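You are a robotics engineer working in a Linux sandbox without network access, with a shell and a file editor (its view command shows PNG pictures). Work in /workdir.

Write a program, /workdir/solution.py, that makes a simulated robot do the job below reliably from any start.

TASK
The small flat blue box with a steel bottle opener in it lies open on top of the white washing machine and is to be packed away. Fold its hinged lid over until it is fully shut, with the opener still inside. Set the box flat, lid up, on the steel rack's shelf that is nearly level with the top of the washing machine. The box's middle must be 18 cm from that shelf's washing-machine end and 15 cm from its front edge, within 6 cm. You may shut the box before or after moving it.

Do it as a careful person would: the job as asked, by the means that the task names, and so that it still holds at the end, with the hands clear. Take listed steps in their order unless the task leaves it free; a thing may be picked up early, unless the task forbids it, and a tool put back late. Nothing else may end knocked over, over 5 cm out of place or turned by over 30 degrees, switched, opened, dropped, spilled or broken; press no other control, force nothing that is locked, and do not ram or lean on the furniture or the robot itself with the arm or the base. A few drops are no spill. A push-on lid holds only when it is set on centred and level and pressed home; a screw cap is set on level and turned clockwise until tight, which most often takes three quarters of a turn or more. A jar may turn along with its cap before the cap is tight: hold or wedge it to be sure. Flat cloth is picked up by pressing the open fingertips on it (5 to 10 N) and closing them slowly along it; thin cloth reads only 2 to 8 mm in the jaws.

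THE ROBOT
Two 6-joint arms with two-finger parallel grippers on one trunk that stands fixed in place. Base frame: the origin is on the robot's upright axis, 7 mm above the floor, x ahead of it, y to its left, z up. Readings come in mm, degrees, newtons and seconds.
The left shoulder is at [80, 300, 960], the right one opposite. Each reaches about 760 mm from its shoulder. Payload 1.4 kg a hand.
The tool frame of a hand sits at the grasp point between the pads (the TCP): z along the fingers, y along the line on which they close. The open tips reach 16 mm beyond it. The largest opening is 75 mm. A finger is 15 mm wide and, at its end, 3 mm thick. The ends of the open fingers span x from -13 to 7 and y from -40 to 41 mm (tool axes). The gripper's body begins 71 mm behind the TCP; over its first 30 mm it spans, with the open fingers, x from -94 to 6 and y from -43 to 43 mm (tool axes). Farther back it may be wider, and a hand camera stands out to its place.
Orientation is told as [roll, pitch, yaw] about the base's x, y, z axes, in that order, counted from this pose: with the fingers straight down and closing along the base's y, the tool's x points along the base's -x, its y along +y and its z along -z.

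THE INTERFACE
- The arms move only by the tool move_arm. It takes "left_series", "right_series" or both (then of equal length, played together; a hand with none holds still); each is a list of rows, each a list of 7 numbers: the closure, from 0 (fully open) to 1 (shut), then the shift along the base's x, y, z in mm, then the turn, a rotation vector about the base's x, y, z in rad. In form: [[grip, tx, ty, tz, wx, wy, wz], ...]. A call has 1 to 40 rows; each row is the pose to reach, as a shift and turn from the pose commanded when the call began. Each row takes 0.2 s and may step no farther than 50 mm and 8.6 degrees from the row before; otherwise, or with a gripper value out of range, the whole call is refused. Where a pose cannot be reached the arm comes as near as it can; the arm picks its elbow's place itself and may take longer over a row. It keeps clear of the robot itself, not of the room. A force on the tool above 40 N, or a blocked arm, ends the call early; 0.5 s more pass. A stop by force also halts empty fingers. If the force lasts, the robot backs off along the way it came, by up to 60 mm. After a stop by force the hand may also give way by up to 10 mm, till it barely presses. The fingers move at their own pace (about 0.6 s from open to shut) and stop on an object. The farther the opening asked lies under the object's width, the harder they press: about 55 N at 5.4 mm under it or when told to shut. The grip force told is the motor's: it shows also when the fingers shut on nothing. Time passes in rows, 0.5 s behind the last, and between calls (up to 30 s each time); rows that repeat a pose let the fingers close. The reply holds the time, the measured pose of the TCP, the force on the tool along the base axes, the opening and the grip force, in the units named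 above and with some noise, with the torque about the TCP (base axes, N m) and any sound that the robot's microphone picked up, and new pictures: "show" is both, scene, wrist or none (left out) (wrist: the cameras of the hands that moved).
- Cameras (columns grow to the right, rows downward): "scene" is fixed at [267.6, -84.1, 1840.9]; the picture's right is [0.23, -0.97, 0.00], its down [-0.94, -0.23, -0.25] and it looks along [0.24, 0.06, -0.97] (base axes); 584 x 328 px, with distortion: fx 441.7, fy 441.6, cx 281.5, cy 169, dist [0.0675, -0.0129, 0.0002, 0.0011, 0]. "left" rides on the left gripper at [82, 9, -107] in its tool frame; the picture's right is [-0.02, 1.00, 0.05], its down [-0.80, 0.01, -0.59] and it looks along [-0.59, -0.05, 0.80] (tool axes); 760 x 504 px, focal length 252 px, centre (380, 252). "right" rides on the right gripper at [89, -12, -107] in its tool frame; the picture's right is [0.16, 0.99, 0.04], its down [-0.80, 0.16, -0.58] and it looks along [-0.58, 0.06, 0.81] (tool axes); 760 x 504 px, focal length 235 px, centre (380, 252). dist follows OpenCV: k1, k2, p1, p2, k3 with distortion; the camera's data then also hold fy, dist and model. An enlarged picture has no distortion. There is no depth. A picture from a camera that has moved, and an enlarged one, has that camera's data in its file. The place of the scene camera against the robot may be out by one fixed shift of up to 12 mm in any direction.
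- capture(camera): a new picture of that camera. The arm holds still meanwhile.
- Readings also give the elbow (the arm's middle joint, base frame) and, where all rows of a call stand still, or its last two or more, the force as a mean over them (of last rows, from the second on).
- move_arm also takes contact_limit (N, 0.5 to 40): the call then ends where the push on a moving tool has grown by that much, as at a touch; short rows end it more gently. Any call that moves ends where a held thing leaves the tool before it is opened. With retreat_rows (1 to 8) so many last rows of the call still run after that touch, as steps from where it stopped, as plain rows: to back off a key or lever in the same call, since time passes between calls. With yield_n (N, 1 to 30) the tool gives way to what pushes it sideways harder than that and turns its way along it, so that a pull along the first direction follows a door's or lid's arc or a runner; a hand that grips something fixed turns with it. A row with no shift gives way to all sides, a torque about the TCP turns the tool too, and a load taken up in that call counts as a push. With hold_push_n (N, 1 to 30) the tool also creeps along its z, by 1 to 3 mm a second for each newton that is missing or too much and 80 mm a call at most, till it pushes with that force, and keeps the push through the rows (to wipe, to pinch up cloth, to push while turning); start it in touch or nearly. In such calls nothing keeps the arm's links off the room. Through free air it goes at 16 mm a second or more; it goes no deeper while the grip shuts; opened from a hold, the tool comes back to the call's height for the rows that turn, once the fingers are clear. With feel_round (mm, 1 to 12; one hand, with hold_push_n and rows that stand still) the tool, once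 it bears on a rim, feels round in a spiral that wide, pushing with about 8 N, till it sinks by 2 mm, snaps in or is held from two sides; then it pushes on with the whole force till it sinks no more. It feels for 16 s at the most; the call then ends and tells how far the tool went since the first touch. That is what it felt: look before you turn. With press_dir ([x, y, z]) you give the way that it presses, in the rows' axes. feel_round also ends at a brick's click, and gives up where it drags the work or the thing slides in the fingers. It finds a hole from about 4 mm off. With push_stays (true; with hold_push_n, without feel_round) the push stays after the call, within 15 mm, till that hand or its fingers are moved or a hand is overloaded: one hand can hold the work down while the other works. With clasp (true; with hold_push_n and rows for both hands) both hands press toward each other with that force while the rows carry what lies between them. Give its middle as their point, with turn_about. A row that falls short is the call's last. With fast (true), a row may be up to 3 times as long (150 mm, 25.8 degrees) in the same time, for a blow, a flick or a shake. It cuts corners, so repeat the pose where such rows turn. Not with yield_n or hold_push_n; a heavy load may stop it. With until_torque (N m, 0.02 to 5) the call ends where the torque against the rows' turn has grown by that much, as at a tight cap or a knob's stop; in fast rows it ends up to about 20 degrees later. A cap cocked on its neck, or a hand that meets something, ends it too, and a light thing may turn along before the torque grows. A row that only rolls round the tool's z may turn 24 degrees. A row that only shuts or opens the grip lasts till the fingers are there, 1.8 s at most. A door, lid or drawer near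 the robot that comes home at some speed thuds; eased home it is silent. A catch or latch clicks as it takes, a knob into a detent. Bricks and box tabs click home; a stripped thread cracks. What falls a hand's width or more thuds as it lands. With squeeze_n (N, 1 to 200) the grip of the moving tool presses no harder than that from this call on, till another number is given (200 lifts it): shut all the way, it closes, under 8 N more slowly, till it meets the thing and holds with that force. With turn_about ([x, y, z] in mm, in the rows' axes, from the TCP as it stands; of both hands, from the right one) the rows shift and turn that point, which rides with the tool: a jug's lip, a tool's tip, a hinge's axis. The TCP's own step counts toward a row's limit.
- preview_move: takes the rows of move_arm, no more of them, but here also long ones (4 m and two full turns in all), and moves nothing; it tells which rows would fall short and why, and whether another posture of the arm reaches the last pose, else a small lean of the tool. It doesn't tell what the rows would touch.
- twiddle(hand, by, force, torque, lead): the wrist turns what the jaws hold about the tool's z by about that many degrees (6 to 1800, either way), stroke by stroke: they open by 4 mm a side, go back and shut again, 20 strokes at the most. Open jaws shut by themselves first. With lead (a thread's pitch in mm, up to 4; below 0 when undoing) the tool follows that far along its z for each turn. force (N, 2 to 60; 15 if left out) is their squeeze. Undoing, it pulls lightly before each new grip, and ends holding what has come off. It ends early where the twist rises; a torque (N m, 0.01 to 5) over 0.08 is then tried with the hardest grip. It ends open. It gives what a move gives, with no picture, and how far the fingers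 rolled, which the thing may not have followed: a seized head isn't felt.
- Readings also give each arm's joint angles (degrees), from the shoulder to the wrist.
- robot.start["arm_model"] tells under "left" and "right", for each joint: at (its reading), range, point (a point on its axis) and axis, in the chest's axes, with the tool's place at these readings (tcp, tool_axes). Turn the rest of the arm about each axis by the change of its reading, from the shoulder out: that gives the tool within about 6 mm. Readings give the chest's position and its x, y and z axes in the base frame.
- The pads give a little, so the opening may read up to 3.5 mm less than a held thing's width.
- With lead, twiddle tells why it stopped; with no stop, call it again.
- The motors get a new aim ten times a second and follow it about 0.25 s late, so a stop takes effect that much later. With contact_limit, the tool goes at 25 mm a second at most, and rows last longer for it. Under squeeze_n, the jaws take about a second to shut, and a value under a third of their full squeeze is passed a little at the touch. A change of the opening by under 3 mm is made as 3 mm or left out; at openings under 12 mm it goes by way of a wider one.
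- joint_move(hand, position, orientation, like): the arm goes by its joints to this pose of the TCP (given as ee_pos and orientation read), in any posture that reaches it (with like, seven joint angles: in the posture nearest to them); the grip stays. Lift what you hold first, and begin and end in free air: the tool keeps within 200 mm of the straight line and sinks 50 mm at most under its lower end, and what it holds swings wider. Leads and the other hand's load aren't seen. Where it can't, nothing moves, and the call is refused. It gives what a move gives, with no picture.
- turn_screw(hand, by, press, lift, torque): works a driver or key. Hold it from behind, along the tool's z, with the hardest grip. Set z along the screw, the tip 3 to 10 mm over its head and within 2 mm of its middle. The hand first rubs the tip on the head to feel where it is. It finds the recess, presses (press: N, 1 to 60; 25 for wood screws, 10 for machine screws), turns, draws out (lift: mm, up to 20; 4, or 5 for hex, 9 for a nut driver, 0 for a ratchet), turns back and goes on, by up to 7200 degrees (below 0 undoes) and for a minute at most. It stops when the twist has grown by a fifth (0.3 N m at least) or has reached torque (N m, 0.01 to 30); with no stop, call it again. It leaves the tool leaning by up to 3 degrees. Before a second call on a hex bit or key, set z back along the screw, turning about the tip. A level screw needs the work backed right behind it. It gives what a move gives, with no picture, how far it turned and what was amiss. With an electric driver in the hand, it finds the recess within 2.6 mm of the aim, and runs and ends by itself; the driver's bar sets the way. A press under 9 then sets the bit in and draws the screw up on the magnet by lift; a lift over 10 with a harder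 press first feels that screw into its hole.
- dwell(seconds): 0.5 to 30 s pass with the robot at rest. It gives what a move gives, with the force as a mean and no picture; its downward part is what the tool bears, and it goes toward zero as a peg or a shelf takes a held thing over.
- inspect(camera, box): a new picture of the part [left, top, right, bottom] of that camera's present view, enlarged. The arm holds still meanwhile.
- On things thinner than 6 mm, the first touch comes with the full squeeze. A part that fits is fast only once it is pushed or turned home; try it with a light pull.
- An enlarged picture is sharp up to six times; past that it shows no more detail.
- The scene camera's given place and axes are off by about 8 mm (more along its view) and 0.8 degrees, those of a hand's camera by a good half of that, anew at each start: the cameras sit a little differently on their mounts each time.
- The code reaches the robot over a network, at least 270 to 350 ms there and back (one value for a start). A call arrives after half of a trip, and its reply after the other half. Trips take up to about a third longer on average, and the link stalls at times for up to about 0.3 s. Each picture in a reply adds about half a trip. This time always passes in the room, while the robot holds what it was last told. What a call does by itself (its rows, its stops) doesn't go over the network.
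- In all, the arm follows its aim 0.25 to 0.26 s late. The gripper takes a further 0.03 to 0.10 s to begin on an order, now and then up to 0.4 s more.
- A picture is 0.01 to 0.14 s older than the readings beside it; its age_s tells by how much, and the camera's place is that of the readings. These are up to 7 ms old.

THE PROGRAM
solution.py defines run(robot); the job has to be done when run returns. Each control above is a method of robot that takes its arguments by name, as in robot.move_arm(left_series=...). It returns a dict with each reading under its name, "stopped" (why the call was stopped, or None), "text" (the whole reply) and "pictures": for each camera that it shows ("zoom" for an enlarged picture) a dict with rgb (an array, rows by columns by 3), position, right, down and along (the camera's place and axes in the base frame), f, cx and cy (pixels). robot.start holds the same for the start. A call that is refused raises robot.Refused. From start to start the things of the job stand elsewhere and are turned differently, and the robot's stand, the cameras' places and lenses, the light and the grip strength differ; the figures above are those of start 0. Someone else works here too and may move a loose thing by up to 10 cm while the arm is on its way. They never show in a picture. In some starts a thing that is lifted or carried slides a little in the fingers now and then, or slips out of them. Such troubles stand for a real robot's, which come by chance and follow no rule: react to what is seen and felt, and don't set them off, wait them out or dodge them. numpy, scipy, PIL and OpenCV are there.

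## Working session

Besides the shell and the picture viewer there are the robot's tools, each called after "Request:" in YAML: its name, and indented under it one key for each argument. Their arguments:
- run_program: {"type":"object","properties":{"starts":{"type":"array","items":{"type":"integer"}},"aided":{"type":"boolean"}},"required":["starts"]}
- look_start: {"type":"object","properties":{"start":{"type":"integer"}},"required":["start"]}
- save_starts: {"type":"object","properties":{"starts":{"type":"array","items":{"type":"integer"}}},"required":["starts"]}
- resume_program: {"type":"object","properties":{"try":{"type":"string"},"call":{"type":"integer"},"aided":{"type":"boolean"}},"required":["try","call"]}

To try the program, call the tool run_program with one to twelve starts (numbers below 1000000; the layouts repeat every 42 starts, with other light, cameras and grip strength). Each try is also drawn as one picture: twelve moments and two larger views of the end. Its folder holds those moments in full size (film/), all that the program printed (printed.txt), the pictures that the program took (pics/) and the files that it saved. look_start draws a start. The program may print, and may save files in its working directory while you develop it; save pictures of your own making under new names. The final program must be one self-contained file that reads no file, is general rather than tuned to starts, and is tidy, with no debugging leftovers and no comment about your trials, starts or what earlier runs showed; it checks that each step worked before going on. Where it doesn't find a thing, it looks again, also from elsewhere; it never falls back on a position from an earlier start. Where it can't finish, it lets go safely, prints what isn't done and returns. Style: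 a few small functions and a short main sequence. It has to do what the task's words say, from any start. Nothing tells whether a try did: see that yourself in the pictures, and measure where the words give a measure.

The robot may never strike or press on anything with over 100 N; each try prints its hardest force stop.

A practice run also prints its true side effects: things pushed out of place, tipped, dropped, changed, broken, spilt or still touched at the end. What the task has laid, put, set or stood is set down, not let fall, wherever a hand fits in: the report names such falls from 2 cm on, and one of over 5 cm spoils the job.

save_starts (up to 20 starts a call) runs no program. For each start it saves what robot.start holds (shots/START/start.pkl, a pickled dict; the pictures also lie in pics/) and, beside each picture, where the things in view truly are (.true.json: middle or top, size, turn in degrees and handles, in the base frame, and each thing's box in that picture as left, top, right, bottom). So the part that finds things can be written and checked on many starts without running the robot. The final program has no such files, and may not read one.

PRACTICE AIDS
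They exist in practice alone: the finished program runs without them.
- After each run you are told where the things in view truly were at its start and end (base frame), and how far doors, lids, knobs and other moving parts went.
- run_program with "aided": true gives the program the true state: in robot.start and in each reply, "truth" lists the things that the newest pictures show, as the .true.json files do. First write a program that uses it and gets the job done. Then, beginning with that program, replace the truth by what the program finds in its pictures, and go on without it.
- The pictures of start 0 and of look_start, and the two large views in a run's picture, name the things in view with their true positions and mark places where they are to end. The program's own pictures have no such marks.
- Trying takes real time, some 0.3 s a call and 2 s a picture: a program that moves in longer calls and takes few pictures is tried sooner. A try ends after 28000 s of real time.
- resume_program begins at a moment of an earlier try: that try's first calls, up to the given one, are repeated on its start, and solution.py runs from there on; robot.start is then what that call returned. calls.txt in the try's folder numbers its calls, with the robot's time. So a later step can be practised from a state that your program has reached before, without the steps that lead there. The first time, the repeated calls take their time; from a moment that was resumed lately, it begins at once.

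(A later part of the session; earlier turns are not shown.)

```bash
cd /workdir && cut -c1-190 runs/014_start5/log.txt | sed 's/  */ /g'
```

```text
room [406.8 29.3 781.2 -3.6] box (array([ 158.3, -306. , 70.4, 68.4]), 'ERR [ 56.6 -28.1 -2.3 -171.2] size 5.6 lid 27.0 tilt 0')
 1 t20 l n35 lag [ 0.4 2.8 -0. ] dq [-0.4 0.5 -0.4 -0.2 -0.2 0.1] F [-0. 3. 0.] w 74.9 ["left joints allow a turn about the tool's z of: [120.0, -120.0]"]
 2 t28 r n35 lag [-1. -3.5 0.7] dq [ 0.1 0.4 -0.5 -0.3 0.2 -0.2] F [ 0. -2. 1.] w 74.9 ["right joints allow a turn about the tool's z of: [120.0, -120.0]"]
4 scene [ 77. -267.1 70.1 -119.9] size 1.060 lid 82 match 0.57 stray 0.02 rot [-0. 0.1 -0. ] sh [-2. -0.6 0.1] ERR [-22.1 15.9 -2.6 0.5] size 0.6 lid 8.9 tilt 0
 5 t37 l n31 lag [-1.3 1.1 -1.4] dq [ 0.2 -0.2 0.5 -0.2 -0. 0.1] F [-5. 1. -5.] w 0.0 ["left joints allow a turn about the tool's z of: [150.0, -100.0]"]
 6 t44 l n31 lag [0.7 2.2 3.3] dq [ 0.2 -0.5 0.1 0.4 0.4 -0. ] F [-0. 1. 2.] w 0.0 ["left joints allow a turn about the tool's z of: [170.0, -70.0]"]
7 afar [ 90.7 -285.1 72.9 -119.6] size 1.054 lid 74 match 0.63 stray 0.00 rot [ 0.1 -0.2 -0. ] sh [6.6 4.1 0.1] ERR [-9.6 -2.9 0.2 0.8] size 0.0 lid 1.6 tilt 0
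 8 t57 l n32 lag [ 0.9 -0.3 0.5] dq [-0. 0.2 -0.3 0.1 0.1 -0.1] F [-1. -0. -1.] w 0.0 ["left joints allow a turn about the tool's z of: [150.0, -100.0]"]
 9 t65 l n32 lag [0.2 2.5 2.5] dq [-0.5 -0.1 -0.5 0. -0.6 -0.5] F [0. 0. 1.] w 0.0 ["left joints allow a turn about the tool's z of: [120.0, -120.0]"]
 10 t72 r n30 lag [-2.6 1.4 -1. ] dq [-0.2 -0.4 0.4 0.2 -0.2 0.2] F [-2. 0. -1.] w 0.0 ["right joints allow a turn about the tool's z of: [170.0, -70.0]"]
 11 t78 r n30 lag [-1.2 -1.1 2.7] dq [-0.2 -0.6 0.2 -0. -0.2 0.5] F [-6. -2. -2.] w 0.0 ["right joints allow a turn about the tool's z of: [200.0, -30.0]"]
12 close [ 88.9 -281.2 73.1 -120.2] size 1.054 lid 74 match 0.79 stray 0.00 rot [ 1. -2.1 -0.4] sh [8.9 7. 3.2] ERR [-11.2 1.1 0.4 0.2] size 0.0 lid 0.8 tilt 0
 13 t81 r n4 lag [-0.3 -1.3 -0.3] dq [-0.2 -0. -0. 0.2 -0.2 -0.3] F [ 0. -0. 1.] w 0.0 ["right joints allow a turn about the tool's z of: [200.0, -40.0]"]
 14 t85 r n19 lag [-1.5 0.8 3.5] dq [ 0.3 -0.8 0.8 -0.6 0.6 0.5] F [-0. -0. -1.] w 0.0 ["right joints allow a turn about the tool's z of: [60.0, -30.0]"]
15 close [ 89.8 -282.2 73.7 -120.6] size 1.054 lid 104 match 0.82 stray 0.00 rot [ 0.4 -2. -0.4] sh [10.8 1.8 2.5] ERR [-10.3 0.1 1. -0.2] size 0.0 lid -0.8 tilt 0
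LEG right wall [ 99. -25. 28.] 2.57 [ 165. -150. 70. -45.] q [ -2.5 -1.2 132.8 14.8 12.5 30.1]
 16 t94 r n33 lag [ 0.5 0.6 -0.5] dq [ 0. 0.4 -0.3 0.2 -0.2 -0.2] F [3. 1. 1.] w 43.7 ["right joints allow a turn about the tool's z of: [80.0, -160.0]"]
17 close [ 99.8 -279.8 74.1 -121.6] size 1.054 lid 105 match 0.73 stray 0.00 rot [-0.6 -3. -0.3] sh [12.1 -1.2 15.8] ERR [-4.2 1.8 1.4 -1.2] size 0.0 lid -0.0 tilt 0
 18 t97 r n8 lag [-3.2 2. -0.6] dq [ 0.2 -0.5 0.4 0.4 -0.3 -0.2] F [-3. 0. 0.] w 43.7 ["right joints allow a turn about the tool's z of: [80.0, -160.0]"]
 19 t98 r n1 lag [-4.1 2.4 -1.5] dq [ 0.3 -0.4 0.4 0.6 -0.2 -0.3] F [-3. 0. -1.] w 43.7 ["right joints allow a turn about the tool's z of: [80.0, -160.0]"]
20 close [ 103.5 -279.8 74.4 -121.7] size 1.054 lid 105 match 0.76 stray 0.00 rot [-0.6 -3. -0.1] sh [ 7.1 -1.3 14. ] ERR [-0.5 1.5 1.7 -1.3] size 0.0 lid 0.2 tilt 0
 21 t101 r n6 lag [0.2 0.6 3.7] dq [ 0.3 -0.7 -0. 0.2 0.5 0.5] F [-1. 2. 2.] w 43.7 ["right joints allow a turn about the tool's z of: [80.0, -160.0]"]
 22 t102 r n1 lag [-0.3 0.3 2.2] dq [ 0.3 -0.4 -0. 0.3 0.6 0.5] F [0. 0. 1.] w 43.7 ["right joints allow a turn about the tool's z of: [90.0, -160.0]"]
misread [ 0.1 -1.8 0.7 -1.9 0.5 -0.1]
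 23 t104 r n4 lag [0.6 0.6 2.5] dq [ 0.1 -0.4 -0. 0.1 0.1 0.7] F [-1. 1. 2.] w 2.7 ["right joints allow a turn about the tool's z of: [90.0, -160.0]"]
24 gripped ERR [-3.5 -1.5 1.7 -1.3] size 0.0 lid 0.2 tilt 0 
 25 t108 r n10 lag [-21.3 -1.9 -25. ] dq [-0. 1.4 1.7 3. 0.7 -0.6] F [ 0. -0. -6.] w 2.7 ["right joints allow a turn about the tool's z of: [80.0, -160.0]"]
 26 t109 r n1 lag [-22.5 -3. -27.6] dq [-0.1 1.5 1.7 3.7 0.7 -0.9] F [-3. 0. -6.] w 2.7 ["right joints allow a turn about the tool's z of: [80.0, -160.0]"]
27 lifted ERR [ 1.5 0.5 6.7 -1.3] size 0.0 lid 0.0 tilt 2 [-2.3 -1.1 -1.2]
 28 t115 r n23 lag [-13.1 -8.9 -17.2] dq [-0.1 0.4 1.5 1.9 2.9 -0.6] F [-4. 0. -5.] w 2.7 ["right joints allow a turn about the tool's z of: [130.0, -110.0]"]
 29 t120 r n23 lag [ -3.5 -11.8 -13. ] dq [-0.2 -0.2 2.2 -0.2 3.4 -0.4] F [-8. -1. -6.] w 2.7 ["right joints allow a turn about the tool's z of: [150.0, -80.0]"]
30 over ERR [-2. 4.3 1.3 0.4] size 0.0 lid 0.0 tilt 3 [-2.3 -5.3 0.7]
 31 t124 r n10 lag [-0.5 1.7 1.1] dq [-0.2 0.6 -1.2 1. -1.3 0.3] F [ 9. -0. 2.] w 2.7 ["right joints allow a turn about the tool's z of: [150.0, -80.0]"]
32 down ERR [-3. 3.3 -2.7 -0.6] size 0.0 lid 0.0 tilt 0 [-1.7 -0.8 -4.4]
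 33 t125 r n1 lag [-0.3 -0.4 0.5] dq [-0.1 -0.1 0.1 0. -0.2 0.1] F [ 2. -0. 0.] w 2.7 ["right joints allow a turn about the tool's z of: [150.0, -80.0]"]
 34 t127 r n4 lag [-0.2 -0.9 0.4] dq [-0.1 -0.1 0.1 0. 0. 0.1] F [-0. -0. 0.] w 44.1 ["right joints allow a turn about the tool's z of: [150.0, -80.0]"]
 35 t130 r n10 lag [ 1. 1. -7.9] dq [ 0.2 0.9 0.1 -0.4 0.4 0.3] F [ 7. -0. 1.] w 44.1 ["right joints allow a turn about the tool's z of: [160.0, -80.0]"]
36 close [ 165.4 -150.8 70.6 -44.3] size 1.054 lid 106 match 0.74 stray 0.00 rot [ 0.3 -2.6 0.4] sh [3.7 0.6 8.7] ERR [-2.6 2.4 -2.1 0.1] size 0.0 lid 1.3 tilt 0
LEG left lid [-70 -35 57] 1.47 [150. 165. 0. 15.] q [-20.7 40.4 68.3 9.7 31.4 -2.2]
 37 t137 r n26 lag [ 1.4 1. -3.3] dq [ 0.2 0.5 -0.1 0.1 -0.2 -0.2] F [ 5. -3. 2.] w 44.1 ["right joints allow a turn about the tool's z of: [140.0, -100.0]"]
 38 t143 r n26 lag [ 0.5 -2.3 -0.1] dq [ 0.2 0.4 -0.3 -0.2 -0.1 -0.3] F [-1. -2. 0.] w 44.1 ["right joints allow a turn about the tool's z of: [120.0, -120.0]"]
 39 t150 l n28 lag [-3.5 -0.1 0.1] dq [ 0.2 -0.5 0.4 0.4 -0.3 -0.1] F [-3. -2. -1.] w 74.9 ["left joints allow a turn about the tool's z of: [120.0, -120.0]"]
 40 t156 l n28 lag [-1.4 2.8 3.6] dq [ 0.1 -0.9 0.6 0.1 -0.7 -0. ] F [-4. 1. -0.] w 74.9 ["left joints allow a turn about the tool's z of: [120.0, -120.0]"]
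41 close [ 165.7 -157.7 71.9 -44.1] size 1.054 lid 105 match 0.82 stray 0.00 rot [-1.1 -2.9 -0.8] sh [ 2.8 -8.1 18.7] ERR [-2.8 -4.5 -0.8 0.3] size 0.0 lid 0.5 tilt 0
 42 t159 l n7 lag [-2.3 2.9 2.3] dq [ 0.2 -0.6 0.3 0.7 0.3 0.3] F [-4. 2. -1.] w 74.9 ["left joints allow a turn about the tool's z of: [120.0, -110.0]"]
 43 t160 l n1 lag [0.5 2.8 3.2] dq [ 0.3 -0.4 0. 0.1 0.2 0.3] F [-8. 3. -2.] w 74.9 ["left joints allow a turn about the tool's z of: [120.0, -110.0]"]
 44 t161 l n1 lag [2.4 2.2 4.3] dq [ 0.2 -0.2 -0.2 -0.3 -0.1 0.2] F [ 4. -1. 2.] w 74.9 ["left joints allow a turn about the tool's z of: [120.0, -110.0]"]
45 close [ 164.1 -160.6 73. -44.2] size 1.054 lid 106 match 0.75 stray 0.00 rot [-1.5 -3.1 -1.1] sh [ 1. -6.3 18.2] ERR [-4.5 -7.3 0.3 0.2] size 0.0 lid 0.8 tilt 0
 46 t164 l n6 lag [-1. 3.1 4.1] dq [ 0.2 -0.7 0.3 0.3 0.2 0.4] F [-6. 4. -1.] w 74.9 ["left joints allow a turn about the tool's z of: [120.0, -110.0]"]
 47 t165 l n1 lag [-2.7 2.4 4. ] dq [ 0.1 -1. 0.7 0.4 0.1 0.6] F [0. 0. 0.] w 74.9 ["left joints allow a turn about the tool's z of: [120.0, -110.0]"]
misread [-0.2 -2.5 2.8 -3.6 0.8 0.2]
 48 t167 l n4 lag [-1.2 3.8 1.7] dq [ 0.1 -0.8 0.5 0.8 -0.6 0.8] F [-6. 2. -1.] w 28.1 ["left joints allow a turn about the tool's z of: [120.0, -110.0]"]
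49 gripped ERR [ 8.5 -7.3 -2.7 2.2] size 0.0 lid 0.8 tilt 2 
 50 t171 l n11 lag [ -0.7 8.2 -32. ] dq [ 0.1 1.1 1.3 3. -1.9 1.8] F [ 3. -2. -1.] w 28.1 ["left joints allow a turn about the tool's z of: [120.0, -110.0]"]
 51 t172 l n1 lag [ 0.4 9.8 -36. ] dq [ 0.2 1.1 1.7 3.2 -2.4 1.9] F [-1. 0. -4.] w 28.1 ["left joints allow a turn about the tool's z of: [120.0, -110.0]"]
52 lifted ERR [ 8.5 -8.3 1.3 2.2] size 0.0 lid 0.0 tilt 2 [ 0.3 1.9 -3.8]
 53 t181 l n39 lag [-14.2 2.7 -37.5] dq [-0.1 1.8 0.7 5.5 -0.4 1.7] F [ 4. -1. -3.] w 28.1 ["left joints allow a turn about the tool's z of: [140.0, -90.0]"]
54 over ERR [25.8 11.6 28.3 3.4] size 0.0 lid 0.0 tilt 5 [ -6.5 0.2 -16.3]
 55 t185 l n12 lag [ 5.2 0.6 13.3] dq [ 0.1 -0.9 -0.7 -0.7 0.1 0.5] F [-1. -0. 6.] w 27.7 ["left joints allow a turn about the tool's z of: [140.0, -100.0]"]
56 down ERR [ 6.8 10.6 -2.7 3.4] size 0.0 lid 0.0 tilt 1 [1.3 1.6 5.2]
 57 t186 l n1 lag [0. 0.4 0.7] dq [ 0. -0.1 0. 0. -0.1 0.1] F [-1. -0. -0.] w 27.7 ["left joints allow a turn about the tool's z of: [140.0, -100.0]"]
 58 t188 l n4 lag [0. 0.4 0.7] dq [ 0. -0.1 0. 0. -0.1 0.1] F [ 1. -1. 0.] w 74.9 ["left joints allow a turn about the tool's z of: [140.0, -100.0]"]
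 59 t192 l n15 lag [2.8 0.7 1.8] dq [ 0.3 0.5 -0.3 -0.7 0.3 0.5] F [ 3. 1. -0.] w 74.9 ["left joints allow a turn about the tool's z of: [140.0, -100.0]"]
60 close [146. 162.7 1.5 14.1] size 1.054 lid 105 match 0.85 stray 0.00 rot [-1.4 -3.5 -2.2] sh [ 2.1 -15. 29.9] ERR [ 2.8 8.6 -1.1 2.5] size 0.0 lid 0.2 tilt 0
 61 t200 l n29 lag [-1.4 2. 1.6] dq [ 0.1 -0.8 0.5 -0.3 -0.7 0.1] F [-4. -0. -0.] w 0.0 ["left joints allow a turn about the tool's z of: [200.0, -40.0]"]
62 close [144.5 158.8 1.8 13.8] size 1.054 lid 106 match 0.87 stray 0.00 rot [ 1.3 -2.3 -1.4] sh [6.5 0.4 4.5] ERR [ 0.9 4.7 -0.9 2.2] size 0.0 lid 1.0 tilt 0
 63 t202 l n4 lag [-1.1 2.1 -2.2] dq [ 0.3 0.4 -0.2 0.5 -0.3 -0.2] F [-1. 1. -1.] w 0.0 ["left joints allow a turn about the tool's z of: [190.0, -40.0]"]
 64 t203 l n1 lag [-0.7 2.4 -4.2] dq [ 0.2 0.7 -0.3 0.5 -0.4 -0. ] F [ 1. 1. -1.] w 0.0 ["left joints allow a turn about the tool's z of: [190.0, -40.0]"]
 65 t208 l n20 lag [ 0.2 0.9 -0.6] dq [ 0.2 0.4 -0.3 0.3 0.4 0.4] F [2. 2. 1.] w 0.0 ["left joints allow a turn about the tool's z of: [220.0, -20.0]"]
66 close [146.2 156.6 3.5 13.5] size 1.054 lid 3 match 0.73 stray 0.00 rot [-0.6 -0.5 -0.7] sh [ 3.4 -5.9 12.6] ERR [2.5 2.5 0.8 1.9] size 0.1 lid -0.1 tilt 0
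 67 t214 l n24 lag [-0.5 1.7 3.5] dq [ 0.3 -0.5 0.2 0.1 0.3 -0.4] F [-8. 2. -2.] w 0.0 ["left joints allow a turn about the tool's z of: [120.0, -120.0]"]
 68 t220 l n24 lag [0.2 1.3 3. ] dq [ 0.2 -0.3 -0.1 0.1 0.3 -0.4] F [-10. 5. -3.] w 0.0 ["left joints allow a turn about the tool's z of: [30.0, -20.0]"]
69 close [139.8 152.7 4.6 13.5] size 1.055 lid 3 match 0.71 stray 0.00 rot [-0.5 -4.4 -0.5] sh [14.6 -4.3 8.1] ERR [-4.1 -1. 1.9 1.9] size 0.1 lid 0.3 tilt 0
 70 t225 l n16 lag [-0.5 1.4 -7.3] dq [ 0.2 0.7 0.1 -0.1 0.2 0. ] F [ 9. -3. 1.] w 0.0 ["left joints allow a turn about the tool's z of: [30.0, -210.0]"]
 71 t226 l n1 lag [ -0.9 2.5 -11.1] dq [0.3 1.2 0. 0.1 0.3 0.1] F [-1. 1. -2.] w 0.0 ["left joints allow a turn about the tool's z of: [30.0, -210.0]"]
 72 t227 l n1 lag [-0.7 2.3 -8.5] dq [ 0.3 1. -0.2 0.4 0.3 0.1] F [ 3. -1. -0.] w 0.0 ["left joints allow a turn about the tool's z of: [30.0, -210.0]"]
 73 t229 l n9 lag [ 6.1 -0.5 20.2] dq [ 0.1 -1.8 -0.7 0.1 -0.5 0.3] F [ 2. -1. 7.] w 0.0 ["left joints allow a turn about the tool's z of: [30.0, -210.0]"]
 74 t232 l n7 lag [23.4 -3.7 41.8] dq [ 0. -3.4 -1.6 -2.3 -2. 0.6] F [-4. 1. 7.] w 0.0 ["left joints allow a turn about the tool's z of: [30.0, -210.0]"]
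 75 t234 l n6 lag [37.9 -7.7 61.9] dq [-0.1 -5. -2.7 -3.6 -3.1 0.8] F [ 2. -1. 13.] w 0.0 ["left joints allow a turn about the tool's z of: [30.0, -210.0]"]
 76 t236 l n6 lag [ 53.1 -10.3 77.4] dq [ 0. -6.3 -3.8 -4.7 -4. 1. ] F [-5. 2. 16.] w 0.0 click ["left joints allow a turn about the tool's z of: [30.0, -210.0]", 'heard: click']
 77 t240 l n17 lag [-0.4 0.7 -8.9] dq [0.1 0.9 0.1 0.1 0.3 0.1] F [-4. 2. -4.] w 0.0 ["left joints allow a turn about the tool's z of: [30.0, -50.0]"]
78 close [135.9 150.9 5.6 13.4] size 1.055 lid 1 match 0.71 stray 0.00 rot [-0.6 -4.3 -0.4] sh [16. -3.4 7.5] ERR [-8.1 -2.6 2.9 1.8] size 0.1 lid 0.6 tilt 0
 79 t248 l n32 lag [ 1.5 -0. -3.1] dq [-0.2 0.8 -0.4 0.2 -0.2 0.2] F [4. 2. 1.] w 0.0 ["left joints allow a turn about the tool's z of: [70.0, -170.0]"]
 80 t255 l n32 lag [ 0.3 3.2 -0.1] dq [-0.3 0.5 -0.4 -0.3 -0.1 0.1] F [0. 4. 0.] w 0.0 ["left joints allow a turn about the tool's z of: [120.0, -120.0]"]
```

View /workdir/runs/014_start5/film.png

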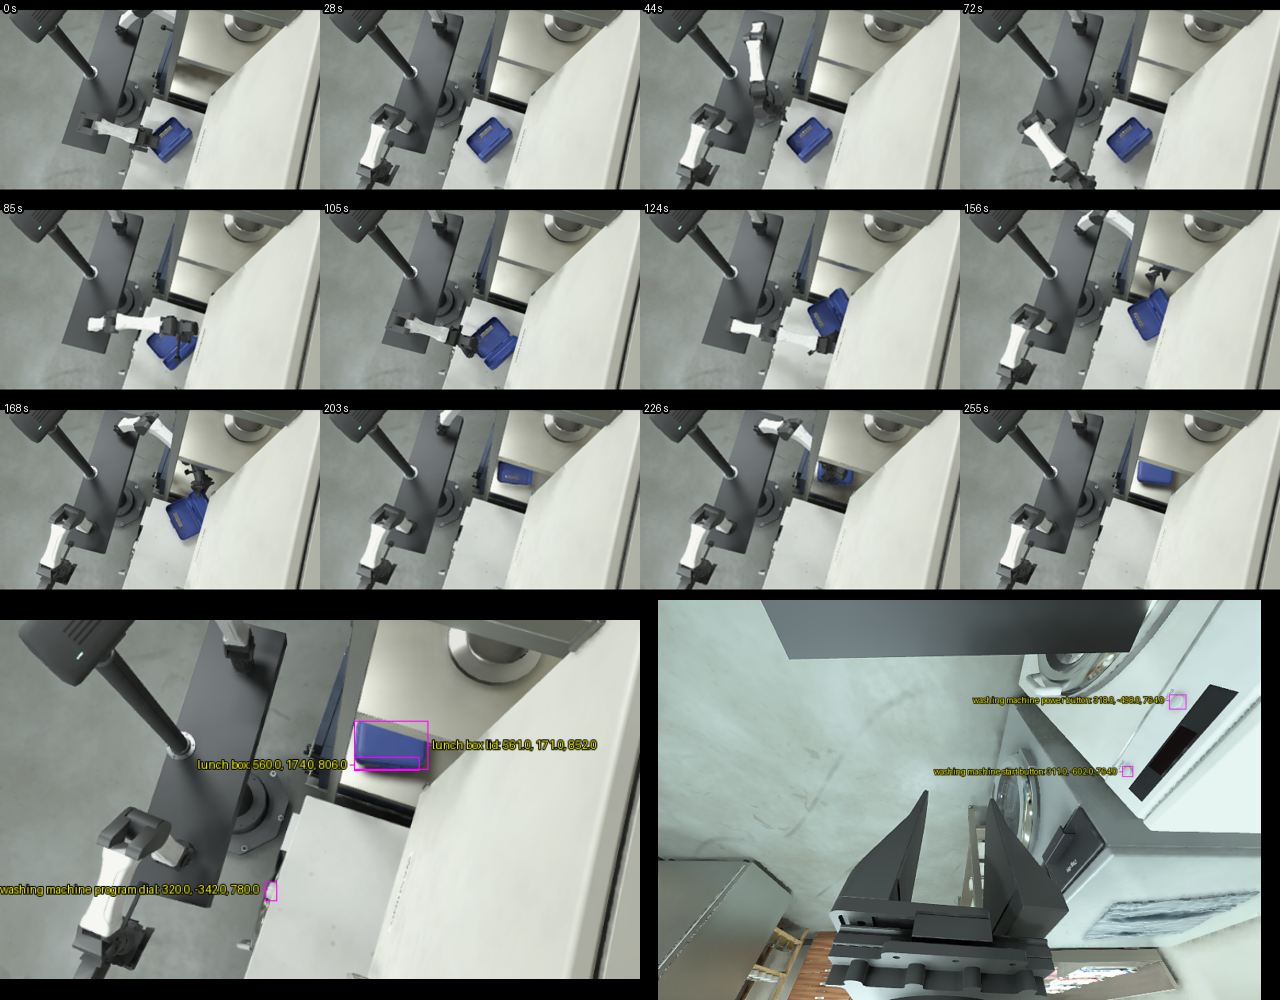

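```bash
cd /workdir/dev && cat build.sh && wc -l p1.py p2.py p2b.py p3.py p4.py plog.py && cat p1.py
```

```text
#!/bin/bash
# build.sh [final]
cd /workdir/dev
if [ "$1" = final ]; then cat p1.py p2.py p2b.py p3.py p4.py | grep -v '#D$' > ../solution.py
else cat p1.py p2.py p2b.py p3.py p4.py plog.py > ../solution.py; fi
python -c "compile(open('../solution.py').read(),'s','exec')"
  118 p1.py
  142 p2.py
   96 p2b.py
  317 p3.py
  286 p4.py
   39 plog.py
  998 total
"""Packs the blue box away on the steel rack.

Shut, the box is too thick for the jaws. So it is carried open, past the rack's post, and set
down on the way for a new grip where one grip doesn't reach. On the shelf its lid is folded over
and pressed till the catch clicks. The robot looks at the box before every step.

Lengths are in mm and angles in degrees. Poses are 4 x 4 matrices in the base frame. Most
functions take whole arrays of poses or of joint angles.
"""
import itertools
from contextlib import suppress
from dataclasses import dataclass, replace
from operator import attrgetter, itemgetter

import cv2
import numpy as np
from numpy.linalg import inv, norm
from scipy.ndimage import map_coordinates
from scipy.optimize import least_squares, minimize
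from scipy.sparse.csgraph import dijkstra
from scipy.spatial.transform import Rotation

X, Y, Z = 0, 1, 2
RNG = np.random.default_rng(0)

# The furniture as blocks (two opposite corners) in the room's frame, whose origin is the shelf's
# front corner at the washing machine's end, with x toward the wall and y along the shelf.
MACHINE_TOP, MACHINE_SEAM = 70, 45
FURNITURE = np.array([
    [[0, -30, -770], [30, 0, 1000]],                # the rack's front post
    [[0, 0, -37], [500, 1880, 0]],                  # the shelf
    [[-52, -680, -770], [500, -80, MACHINE_TOP]],   # the washing machine
    [[0, 0, 546], [500, 1880, 583]],                # the shelf above
    [[199, -1270, 525], [500, -98, 1250]]], float)  # the wall cupboard
OBSTACLES = np.array([
    [[-12, -42, -770], [42, 12, 1000]],             # the front post, with room to spare
    *FURNITURE[1:],
    [[458, -42, -770], [512, 12, 1000]],            # the rear post
    [[500, -1300, -770], [600, 1880, 1250]],        # the wall
    [[-95, -680, -770], [-52, -100, 30]],           # the machine's controls
    [[60, -1300, -770], [500, -435, 125]],          # what lies on the machine's far side
    [[0, 600, 0], [508, 1880, 300]]], float)        # what stands farther along the shelf
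SHELF_HEIGHT = 780                                  # roughly; where the search for it begins
GOAL = np.array([150., 180 - 15, 0])                # the shelf's end taken at its post's middle

# The box at size 1, from the middle of its underside, with x along the hinge and y toward it.
HALF_LENGTH, HALF_WIDTH, RIM, TOP, CORNER = 102, 67, 42, 72, 26
HINGE = np.array([0, 69, 43.3])
WIDE_OPEN = 105


class Setback(Exception):
    """A step has not worked."""


# ---------------------------------------------------------------- geometry

def turn(axis, angle):
    i, j = (axis + 1) % 3, (axis + 2) % 3
    pose = np.tile(np.eye(4), np.shape(angle) + (1, 1))
    pose[..., i, i] = pose[..., j, j] = np.cos(np.radians(angle))
    pose[..., j, i] = np.sin(np.radians(angle))
    pose[..., i, j] = -pose[..., j, i]
    return pose


def shift(x, y, z):
    pose = np.tile(np.eye(4), np.broadcast(x, y, z).shape + (1, 1))
    pose[..., X, 3], pose[..., Y, 3], pose[..., Z, 3] = x, y, z
    return pose


def about(point, rotation):
    return shift(*point) @ rotation @ shift(*-point)


def apply(pose, points):
    return points @ np.swapaxes(pose[..., :3, :3], -1, -2) + pose[..., None, :3, 3]


def level(place):
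    """The level pose of a place (x, y, z, yaw)."""
    x, y, z, yaw = np.moveaxis(np.asarray(place, float), -1, 0)
    return shift(x, y, z) @ turn(Z, yaw)


def place_of(pose):
    return np.r_[pose[:3, 3], np.degrees(np.arctan2(pose[Y, X], pose[X, X]))]


def grid(*values):
    return np.array(list(itertools.product(*map(np.atleast_1d, values))), float)


def along(path, shares, scale=1):
    """The points at these shares of a path's length."""
    lengths = np.r_[0, np.cumsum(norm(np.diff(path / scale, axis=0), axis=1) + 1e-9)]
    return np.transpose([np.interp(shares, lengths / lengths[-1], column) for column in path.T])


def wrap(angle):
    return (angle + 180) % 360 - 180


@dataclass
class Box:
    pose: np.ndarray
    size: float
    lid: float

    def lid_pose(self):
        """The frame that turns with the lid and is the box's own when it is shut."""
        return self.pose @ about(HINGE * self.size, turn(X, -self.lid))

    def points(self, of_base, of_lid):
        return apply(self.pose, of_base * self.size), apply(self.lid_pose(), of_lid * self.size)
```

```bash
cd /workdir/dev && cat p2.py p2b.py
```

```text
# ---------------------------------------------------------------- seeing

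# How far a camera's place and axes may be from what its data say.
SCENE_CAMERA_ERRORS, HAND_CAMERA_ERRORS = np.repeat([[9, 0.6], [8, 3]], 3, axis=1)


def project(picture, points):
    """The pixels at which points show."""
    x, y, depth = ((points - picture["position"]) @ picture[a] for a in ("right", "down", "along"))
    x, y = x / np.maximum(depth, 1), y / np.maximum(depth, 1)
    k1, k2 = picture.get("dist", (0, 0))[:2]
    r2 = np.minimum(x * x + y * y, 2)
    scale = picture["f"] * (1 + k1 * r2 + k2 * r2 * r2)
    return np.stack([picture["cx"] + scale * x, picture["cy"] + scale * y], -1)


def cast(picture, pixels, height):
    """Where the rays through these pixels come down to a height."""
    rays = (pixels - [picture["cx"], picture["cy"]]) / picture["f"] @ \
        np.array([picture["right"], picture["down"]]) + picture["along"]
    drop = height - picture["position"][Z]
    return picture["position"] + rays * drop / np.minimum(rays[..., Z:], -0.01)


def camera_error(picture, x, y, z, roll, pitch, yaw):
    """How things seem moved where a camera is not quite as its data say."""
    return shift(x, y, z) @ about(picture["position"], turn(X, roll) @ turn(Y, pitch) @ turn(Z, yaw))


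def furniture_marks():
    """Points on the furniture, each with what shows there: an edge along x, y or z, or else
    something light (+) or dark (-)."""
    marks = [grid(range(-45, 60, 20), range(-670, -80, 45), MACHINE_TOP, 0, 0, 0, 0.5),
             grid(range(-45, 400, 25), (-120, -100, -88), MACHINE_TOP, 0, 0, 0, 0.5),
             grid(range(-45, 400, 25), (-72, -60, -45), MACHINE_TOP, 0, 0, 0, -0.5),
             grid(-52, range(-670, -80, 20), MACHINE_SEAM, 0, 1, 0, 0)]
    for block, axis in itertools.product(FURNITURE, (X, Y, Z)):
        spans = [np.arange(*block[:, a], 20) if a == axis else block[:, a] for a in (X, Y, Z)]
        marks.append(grid(*spans, *np.eye(4)[axis]))
    marks = np.concatenate(marks)
    return marks[((marks[:, :3] > [-99, -700, -400]) & (marks[:, :3] < [520, 1000, 700])).all(1)]


MARKS = furniture_marks()


def marks_in_view(eye):
    """The marks on outlines and tops that the furniture leaves in view from a place in the room."""
    points = MARKS[:, None, None, :3]
    ends = (FURNITURE + [[0.01], [-0.01]] - points) / (eye - points + 1e-6)
    behind = np.where(np.isin(points[..., 0, Z], (0, MACHINE_SEAM, MACHINE_TOP)), 0, -0.01)
    return MARKS[(ends.min(2).max(-1).clip(behind) >= ends.max(2).min(-1).clip(None, 1)).all(1)]


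class View:
    """What a picture shows of the furniture."""

    def __init__(self, picture, on_hand):
        self.picture = picture
        self.errors = HAND_CAMERA_ERRORS if on_hand else SCENE_CAMERA_ERRORS
        self.slack = 2 if on_hand else 1
        grey = cv2.GaussianBlur(np.log(np.float32(picture["rgb"]).mean(-1) + 15), (0, 0), 0.8)
        down, right = np.gradient(grey)
        off = np.arctan2(down, right) - np.radians(np.arange(0, 181, 15), dtype="f")[:, None, None]
        edges = np.tanh(np.sqrt(np.hypot(down, right) / 0.08)) * (np.sin(off) ** 16 - 0.2)
        light = np.tanh((grey - np.percentile(grey, 88) + 0.4) / 0.3) * (not on_hand)
        self.sharp, self.soft = (np.array([cv2.GaussianBlur(m, (0, 0), blur) for m in (*edges, light)])
                                 for blur in (0.7, 10 if on_hand else 3.5))

    def pixels(self, marks, rooms):
        """Where marks show, and how far and which way a millimetre of their edge runs."""
        pixels = project(self.picture, apply(rooms, marks[:, :3]))
        return pixels, project(self.picture, apply(rooms, marks[:, :3] + marks[:, 3:6])) - pixels

    @staticmethod
    def evidence(maps, marks, pixels, run):
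        """How well the picture bears out each mark."""
        layer = np.where(marks[:, 6], 13, np.degrees(np.arctan2(run[..., 1], run[..., 0])) % 180 / 15)
        length = np.minimum(3 * norm(run, axis=-1), 1.5) * (1 + (marks[:, Z] == MACHINE_TOP))
        found = map_coordinates(maps, np.broadcast_arrays(layer, pixels[..., 1], pixels[..., 0]), order=1)
        return (marks[:, 6] + length) * found

    def scores(self, rooms, rough=False):
        maps, every = (self.soft, 3) if rough else (self.sharp, 1)
        eyes, scores = apply(inv(rooms), self.picture["position"][None])[:, 0], np.zeros(len(rooms))
        for cell in np.unique(eyes // 80, axis=0):
            near = (eyes // 80 == cell).all(1)
            marks = marks_in_view(eyes[near].mean(0))[::every]
            scores[near] = self.evidence(maps, marks, *self.pixels(marks, rooms[near])).sum(-1)
        return scores

    def nearest_edges(self, room, reach):
        """Pairs the room's edges with the picture's. Gives a function: their offsets for a room."""
        marks = marks_in_view(apply(inv(room), self.picture["position"]))
        marks = marks[marks[:, 6] == 0]
        pixels, run = self.pixels(marks, room)
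        along = run / (norm(run, axis=1, keepdims=True) + 1e-9)
        across, steps = along[:, ::-1] * [1, -1], np.arange(-reach, reach + 0.1, 1 / 3)[:, None]
        pixels = pixels + self.slack * steps[..., None] * across
        found = np.mean([self.evidence(self.sharp, marks, pixels + k * along, run) for k in range(-4, 5, 2)], 0)
        found *= np.exp(-(steps / reach) ** 2 / 2)
        clear = np.flatnonzero(found.max(0) > 0.15)
        points, pixels, across = marks[clear, :3], pixels[found.argmax(0)[clear], clear], across[clear]
        return lambda room: ((project(self.picture, apply(room, points)) - pixels) * across).sum(1) / self.slack


def fit_room(views, guess):
    """Moves the room, and each camera within its errors, till the edges meet.
    Gives a score, the room's frame and the scene camera's error."""
    def poses(x):
        room = level(place_of(guess) * [1, 1, 0, 1] + [0, 0, SHELF_HEIGHT, 0] + x[:4] * [99, 99, 10, 9])
        return room, [camera_error(view.picture, *view.errors * e) for view, e in zip(views, x[4:].reshape(-1, 6))]

    def costs(x, reach, edges):
        room, errors = poses(x)
        off = np.concatenate([offsets(error @ room) for offsets, error in zip(edges, errors)])
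        return np.r_[off / np.hypot(1, 3 * off / reach), (2 + reach / 2) * x]

    x = np.zeros(4 + 6 * len(views))
    room, errors = poses(x)
    for reach in (14, 11, 8, 6, 4, 3):
        edges = [view.nearest_edges(error @ room, reach) for view, error in zip(views, errors)]
        x = least_squares(costs, x, args=(reach, edges), max_nfev=5).x
        room, errors = poses(x)
    score = sum(view.scores(error @ room[None])[0] for view, error in zip(views, errors))
    return score - x @ x, room, errors[0]


def find_room(pictures):
    """Gives the room's frame and the scene camera's error."""
    views = [View(pictures[name], name != "scene") for name in ("scene", "left", "right")]
    stands = level(grid(range(-700, -200, 20), range(-400, 250, 20), -SHELF_HEIGHT, range(-66, 67, 3)))
    rooms = inv(stands[(apply(stands, grid(100, (-400, 400), 0))[..., X] < 0).all(-1)])
    scores, fits = sum(view.slack ** 1.5 * view.scores(rooms, rough=True) for view in views), []
    for _ in range(5):
        room = rooms[scores.argmax()]
        scores[norm((rooms - room) * [400, 0, 0, 1], axis=(1, 2)) < 35] = -np.inf
        fits.append(fit_room(views, room))
    for _ in range(12):
        room = max(fits, key=itemgetter(0))[1]
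        fits.append(fit_room(views, room @ level(RNG.normal(0, [8, 8, 0, 2]))))
    return max(fits, key=itemgetter(0)), [round(f[0]) for f in fits], views


def blue_outline(picture, room):
    """Pixels round the deep blue patches over the washing machine and the shelf."""
    colour = np.log(cv2.GaussianBlur(np.float32(picture["rgb"]), (0, 0), 0.8) + 10)
    blue = colour[..., 2] - colour[..., :2].mean(-1)
    blue -= np.median(blue[blue < np.percentile(blue, 25) + 0.15])
    mask = cv2.dilate(np.uint8(cv2.blur(blue, (3, 3)) > 0.43), np.ones((9, 9))) * (blue > 0.3)
    count, labels, stats, middles = cv2.connectedComponentsWithStats(
        cv2.morphologyEx(mask, cv2.MORPH_OPEN, np.ones((3, 3))))
    spots = apply(inv(room), cast(picture, middles, room[Z, 3] + 100))
    wanted = (stats[:, cv2.CC_STAT_AREA] > 150) & (abs(spots[:, :2] - [200, 0]) < [380, 700]).all(1)
    if not wanted[1:].any():
        raise Setback("the box is not in view")
    mask = np.uint8(wanted[labels] & (labels > 0))
    pixels = np.concatenate(cv2.findContours(mask, cv2.RETR_EXTERNAL, cv2.CHAIN_APPROX_NONE)[0])
    pixels = pixels[((pixels > 1) & (pixels < np.array(mask.shape[::-1]) - 2)).all(-1)]
    return pixels[::len(pixels) // 300 + 1].astype(float)


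def shell(*rings):
    """Points on a tray with round corners; each ring is its inset and its height."""
    angles = np.radians(grid((0, 90, 180, 270), np.linspace(1, 89, 5)).sum(1))
    out = np.c_[np.cos(angles), np.sin(angles)]
    centres = np.sign(out) * [HALF_LENGTH - CORNER, HALF_WIDTH - CORNER]
    loops = np.array([np.c_[centres + out * (CORNER - inset), 0 * angles + z] for inset, z in rings])
    return np.linspace(loops, np.roll(loops, 1, 1), 3, endpoint=False).reshape(-1, 3)


SHELLS = shell((10, 0), (8, 2), (0, RIM)), shell((0, RIM + 1), (0, 58), (4, 68), (14, TOP))


class Outline:
    """What a picture shows of the box."""

    def __init__(self, picture, room, on_hand):
        self.picture, self.pixels = picture, blue_outline(picture, room)
        self.errors = HAND_CAMERA_ERRORS if on_hand else SCENE_CAMERA_ERRORS / 2

    def middle(self, height):
        return cast(self.picture, self.pixels.mean(0), height)

    def offsets(self, box):
        """How far each pixel lies outside the box's silhouette, roughly in mm."""
        distance = np.full(len(self.pixels), 999.)
        for points in box.points(*SHELLS):
            points = points[(points - self.picture["position"]) @ self.picture["along"] > 15]
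            if len(points) > 9:
                hull = project(self.picture, points)
                hull = hull[cv2.convexHull(np.float32(hull), returnPoints=False)[:, 0]]
                normals = (np.roll(hull, -1, 0) - hull)[:, ::-1] * [1, -1]
                normals /= norm(normals, axis=1, keepdims=True)
                distance = np.minimum(distance, (self.pixels @ normals.T - (normals * hull).sum(1)).max(1))
        return (distance + 0.6) * min(1.5, norm(box.pose[:3, 3] - self.picture["position"]) / self.picture["f"])


@dataclass
class Sighting:
    box: Box
    error: np.ndarray   # the last camera's
    match: float        # the share of the blue outlines that lies on the box's
    stray: float        # the share that lies well outside it


def fit_box(outlines, guess, spread):
    """Fits the box to outlines. spread: how far x, y, z, yaw, size and lid may be from the guess."""
    def sight(x):
        change = x[:6] * spread
        box = Box(level(place_of(guess.pose) + change[:4]), guess.size + change[4], guess.lid + change[5])
        errors = [camera_error(o.picture, *o.errors * e) for o, e in zip(outlines, x[6:].reshape(-1, 6))]
        offsets = [o.offsets(replace(box, pose=error @ box.pose)) for o, error in zip(outlines, errors)]
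        return box, errors[-1], np.concatenate(offsets)

    def costs(x, reach):
        off = sight(x)[2]
        return np.r_[off / np.hypot(1, off / np.where(off > 0, reach, reach / 3)), (2 + reach / 4) * x]

    x = np.zeros(6 + 6 * len(outlines))
    for reach in (40, 12, 4):
        x = least_squares(costs, x, args=(reach,), max_nfev=8, ftol=3e-3).x
    box, error, off = sight(x)
    return Sighting(box, error, np.mean(abs(off) < 2), np.mean(off > 5))


def search_box(outlines, room):
    """Finds the box wherever it stands and however it is turned. Gives the best fits first."""
    guesses = []
    for height, lid, yaw in grid((0, MACHINE_TOP), (2, 75, WIDE_OPEN), range(0, 360, 15)):
        box = Box(level([0, 0, room[Z, 3] + height, yaw]), 1.03, lid)
        middle = np.concatenate(box.points(*SHELLS)).mean(0)
        boxes = [replace(box, pose=shift(*o.middle(middle[Z]) - middle) @ box.pose) for o in outlines]
        if ((inv(room) @ boxes[0].pose)[Y, 3] + 40) * (1 if height else -1) < 30:
            guesses.append((sum(np.sqrt(abs(o.offsets(b))).mean() for o, b in zip(outlines, boxes)), boxes[0]))
    guesses.sort(key=itemgetter(0))
    fits = [fit_box(outlines, guess, [99, 99, 4, 30, 0.05, 3]) for _, guess in guesses[:12]]
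    return sorted(fits, key=lambda fit: fit.stray - fit.match)
```

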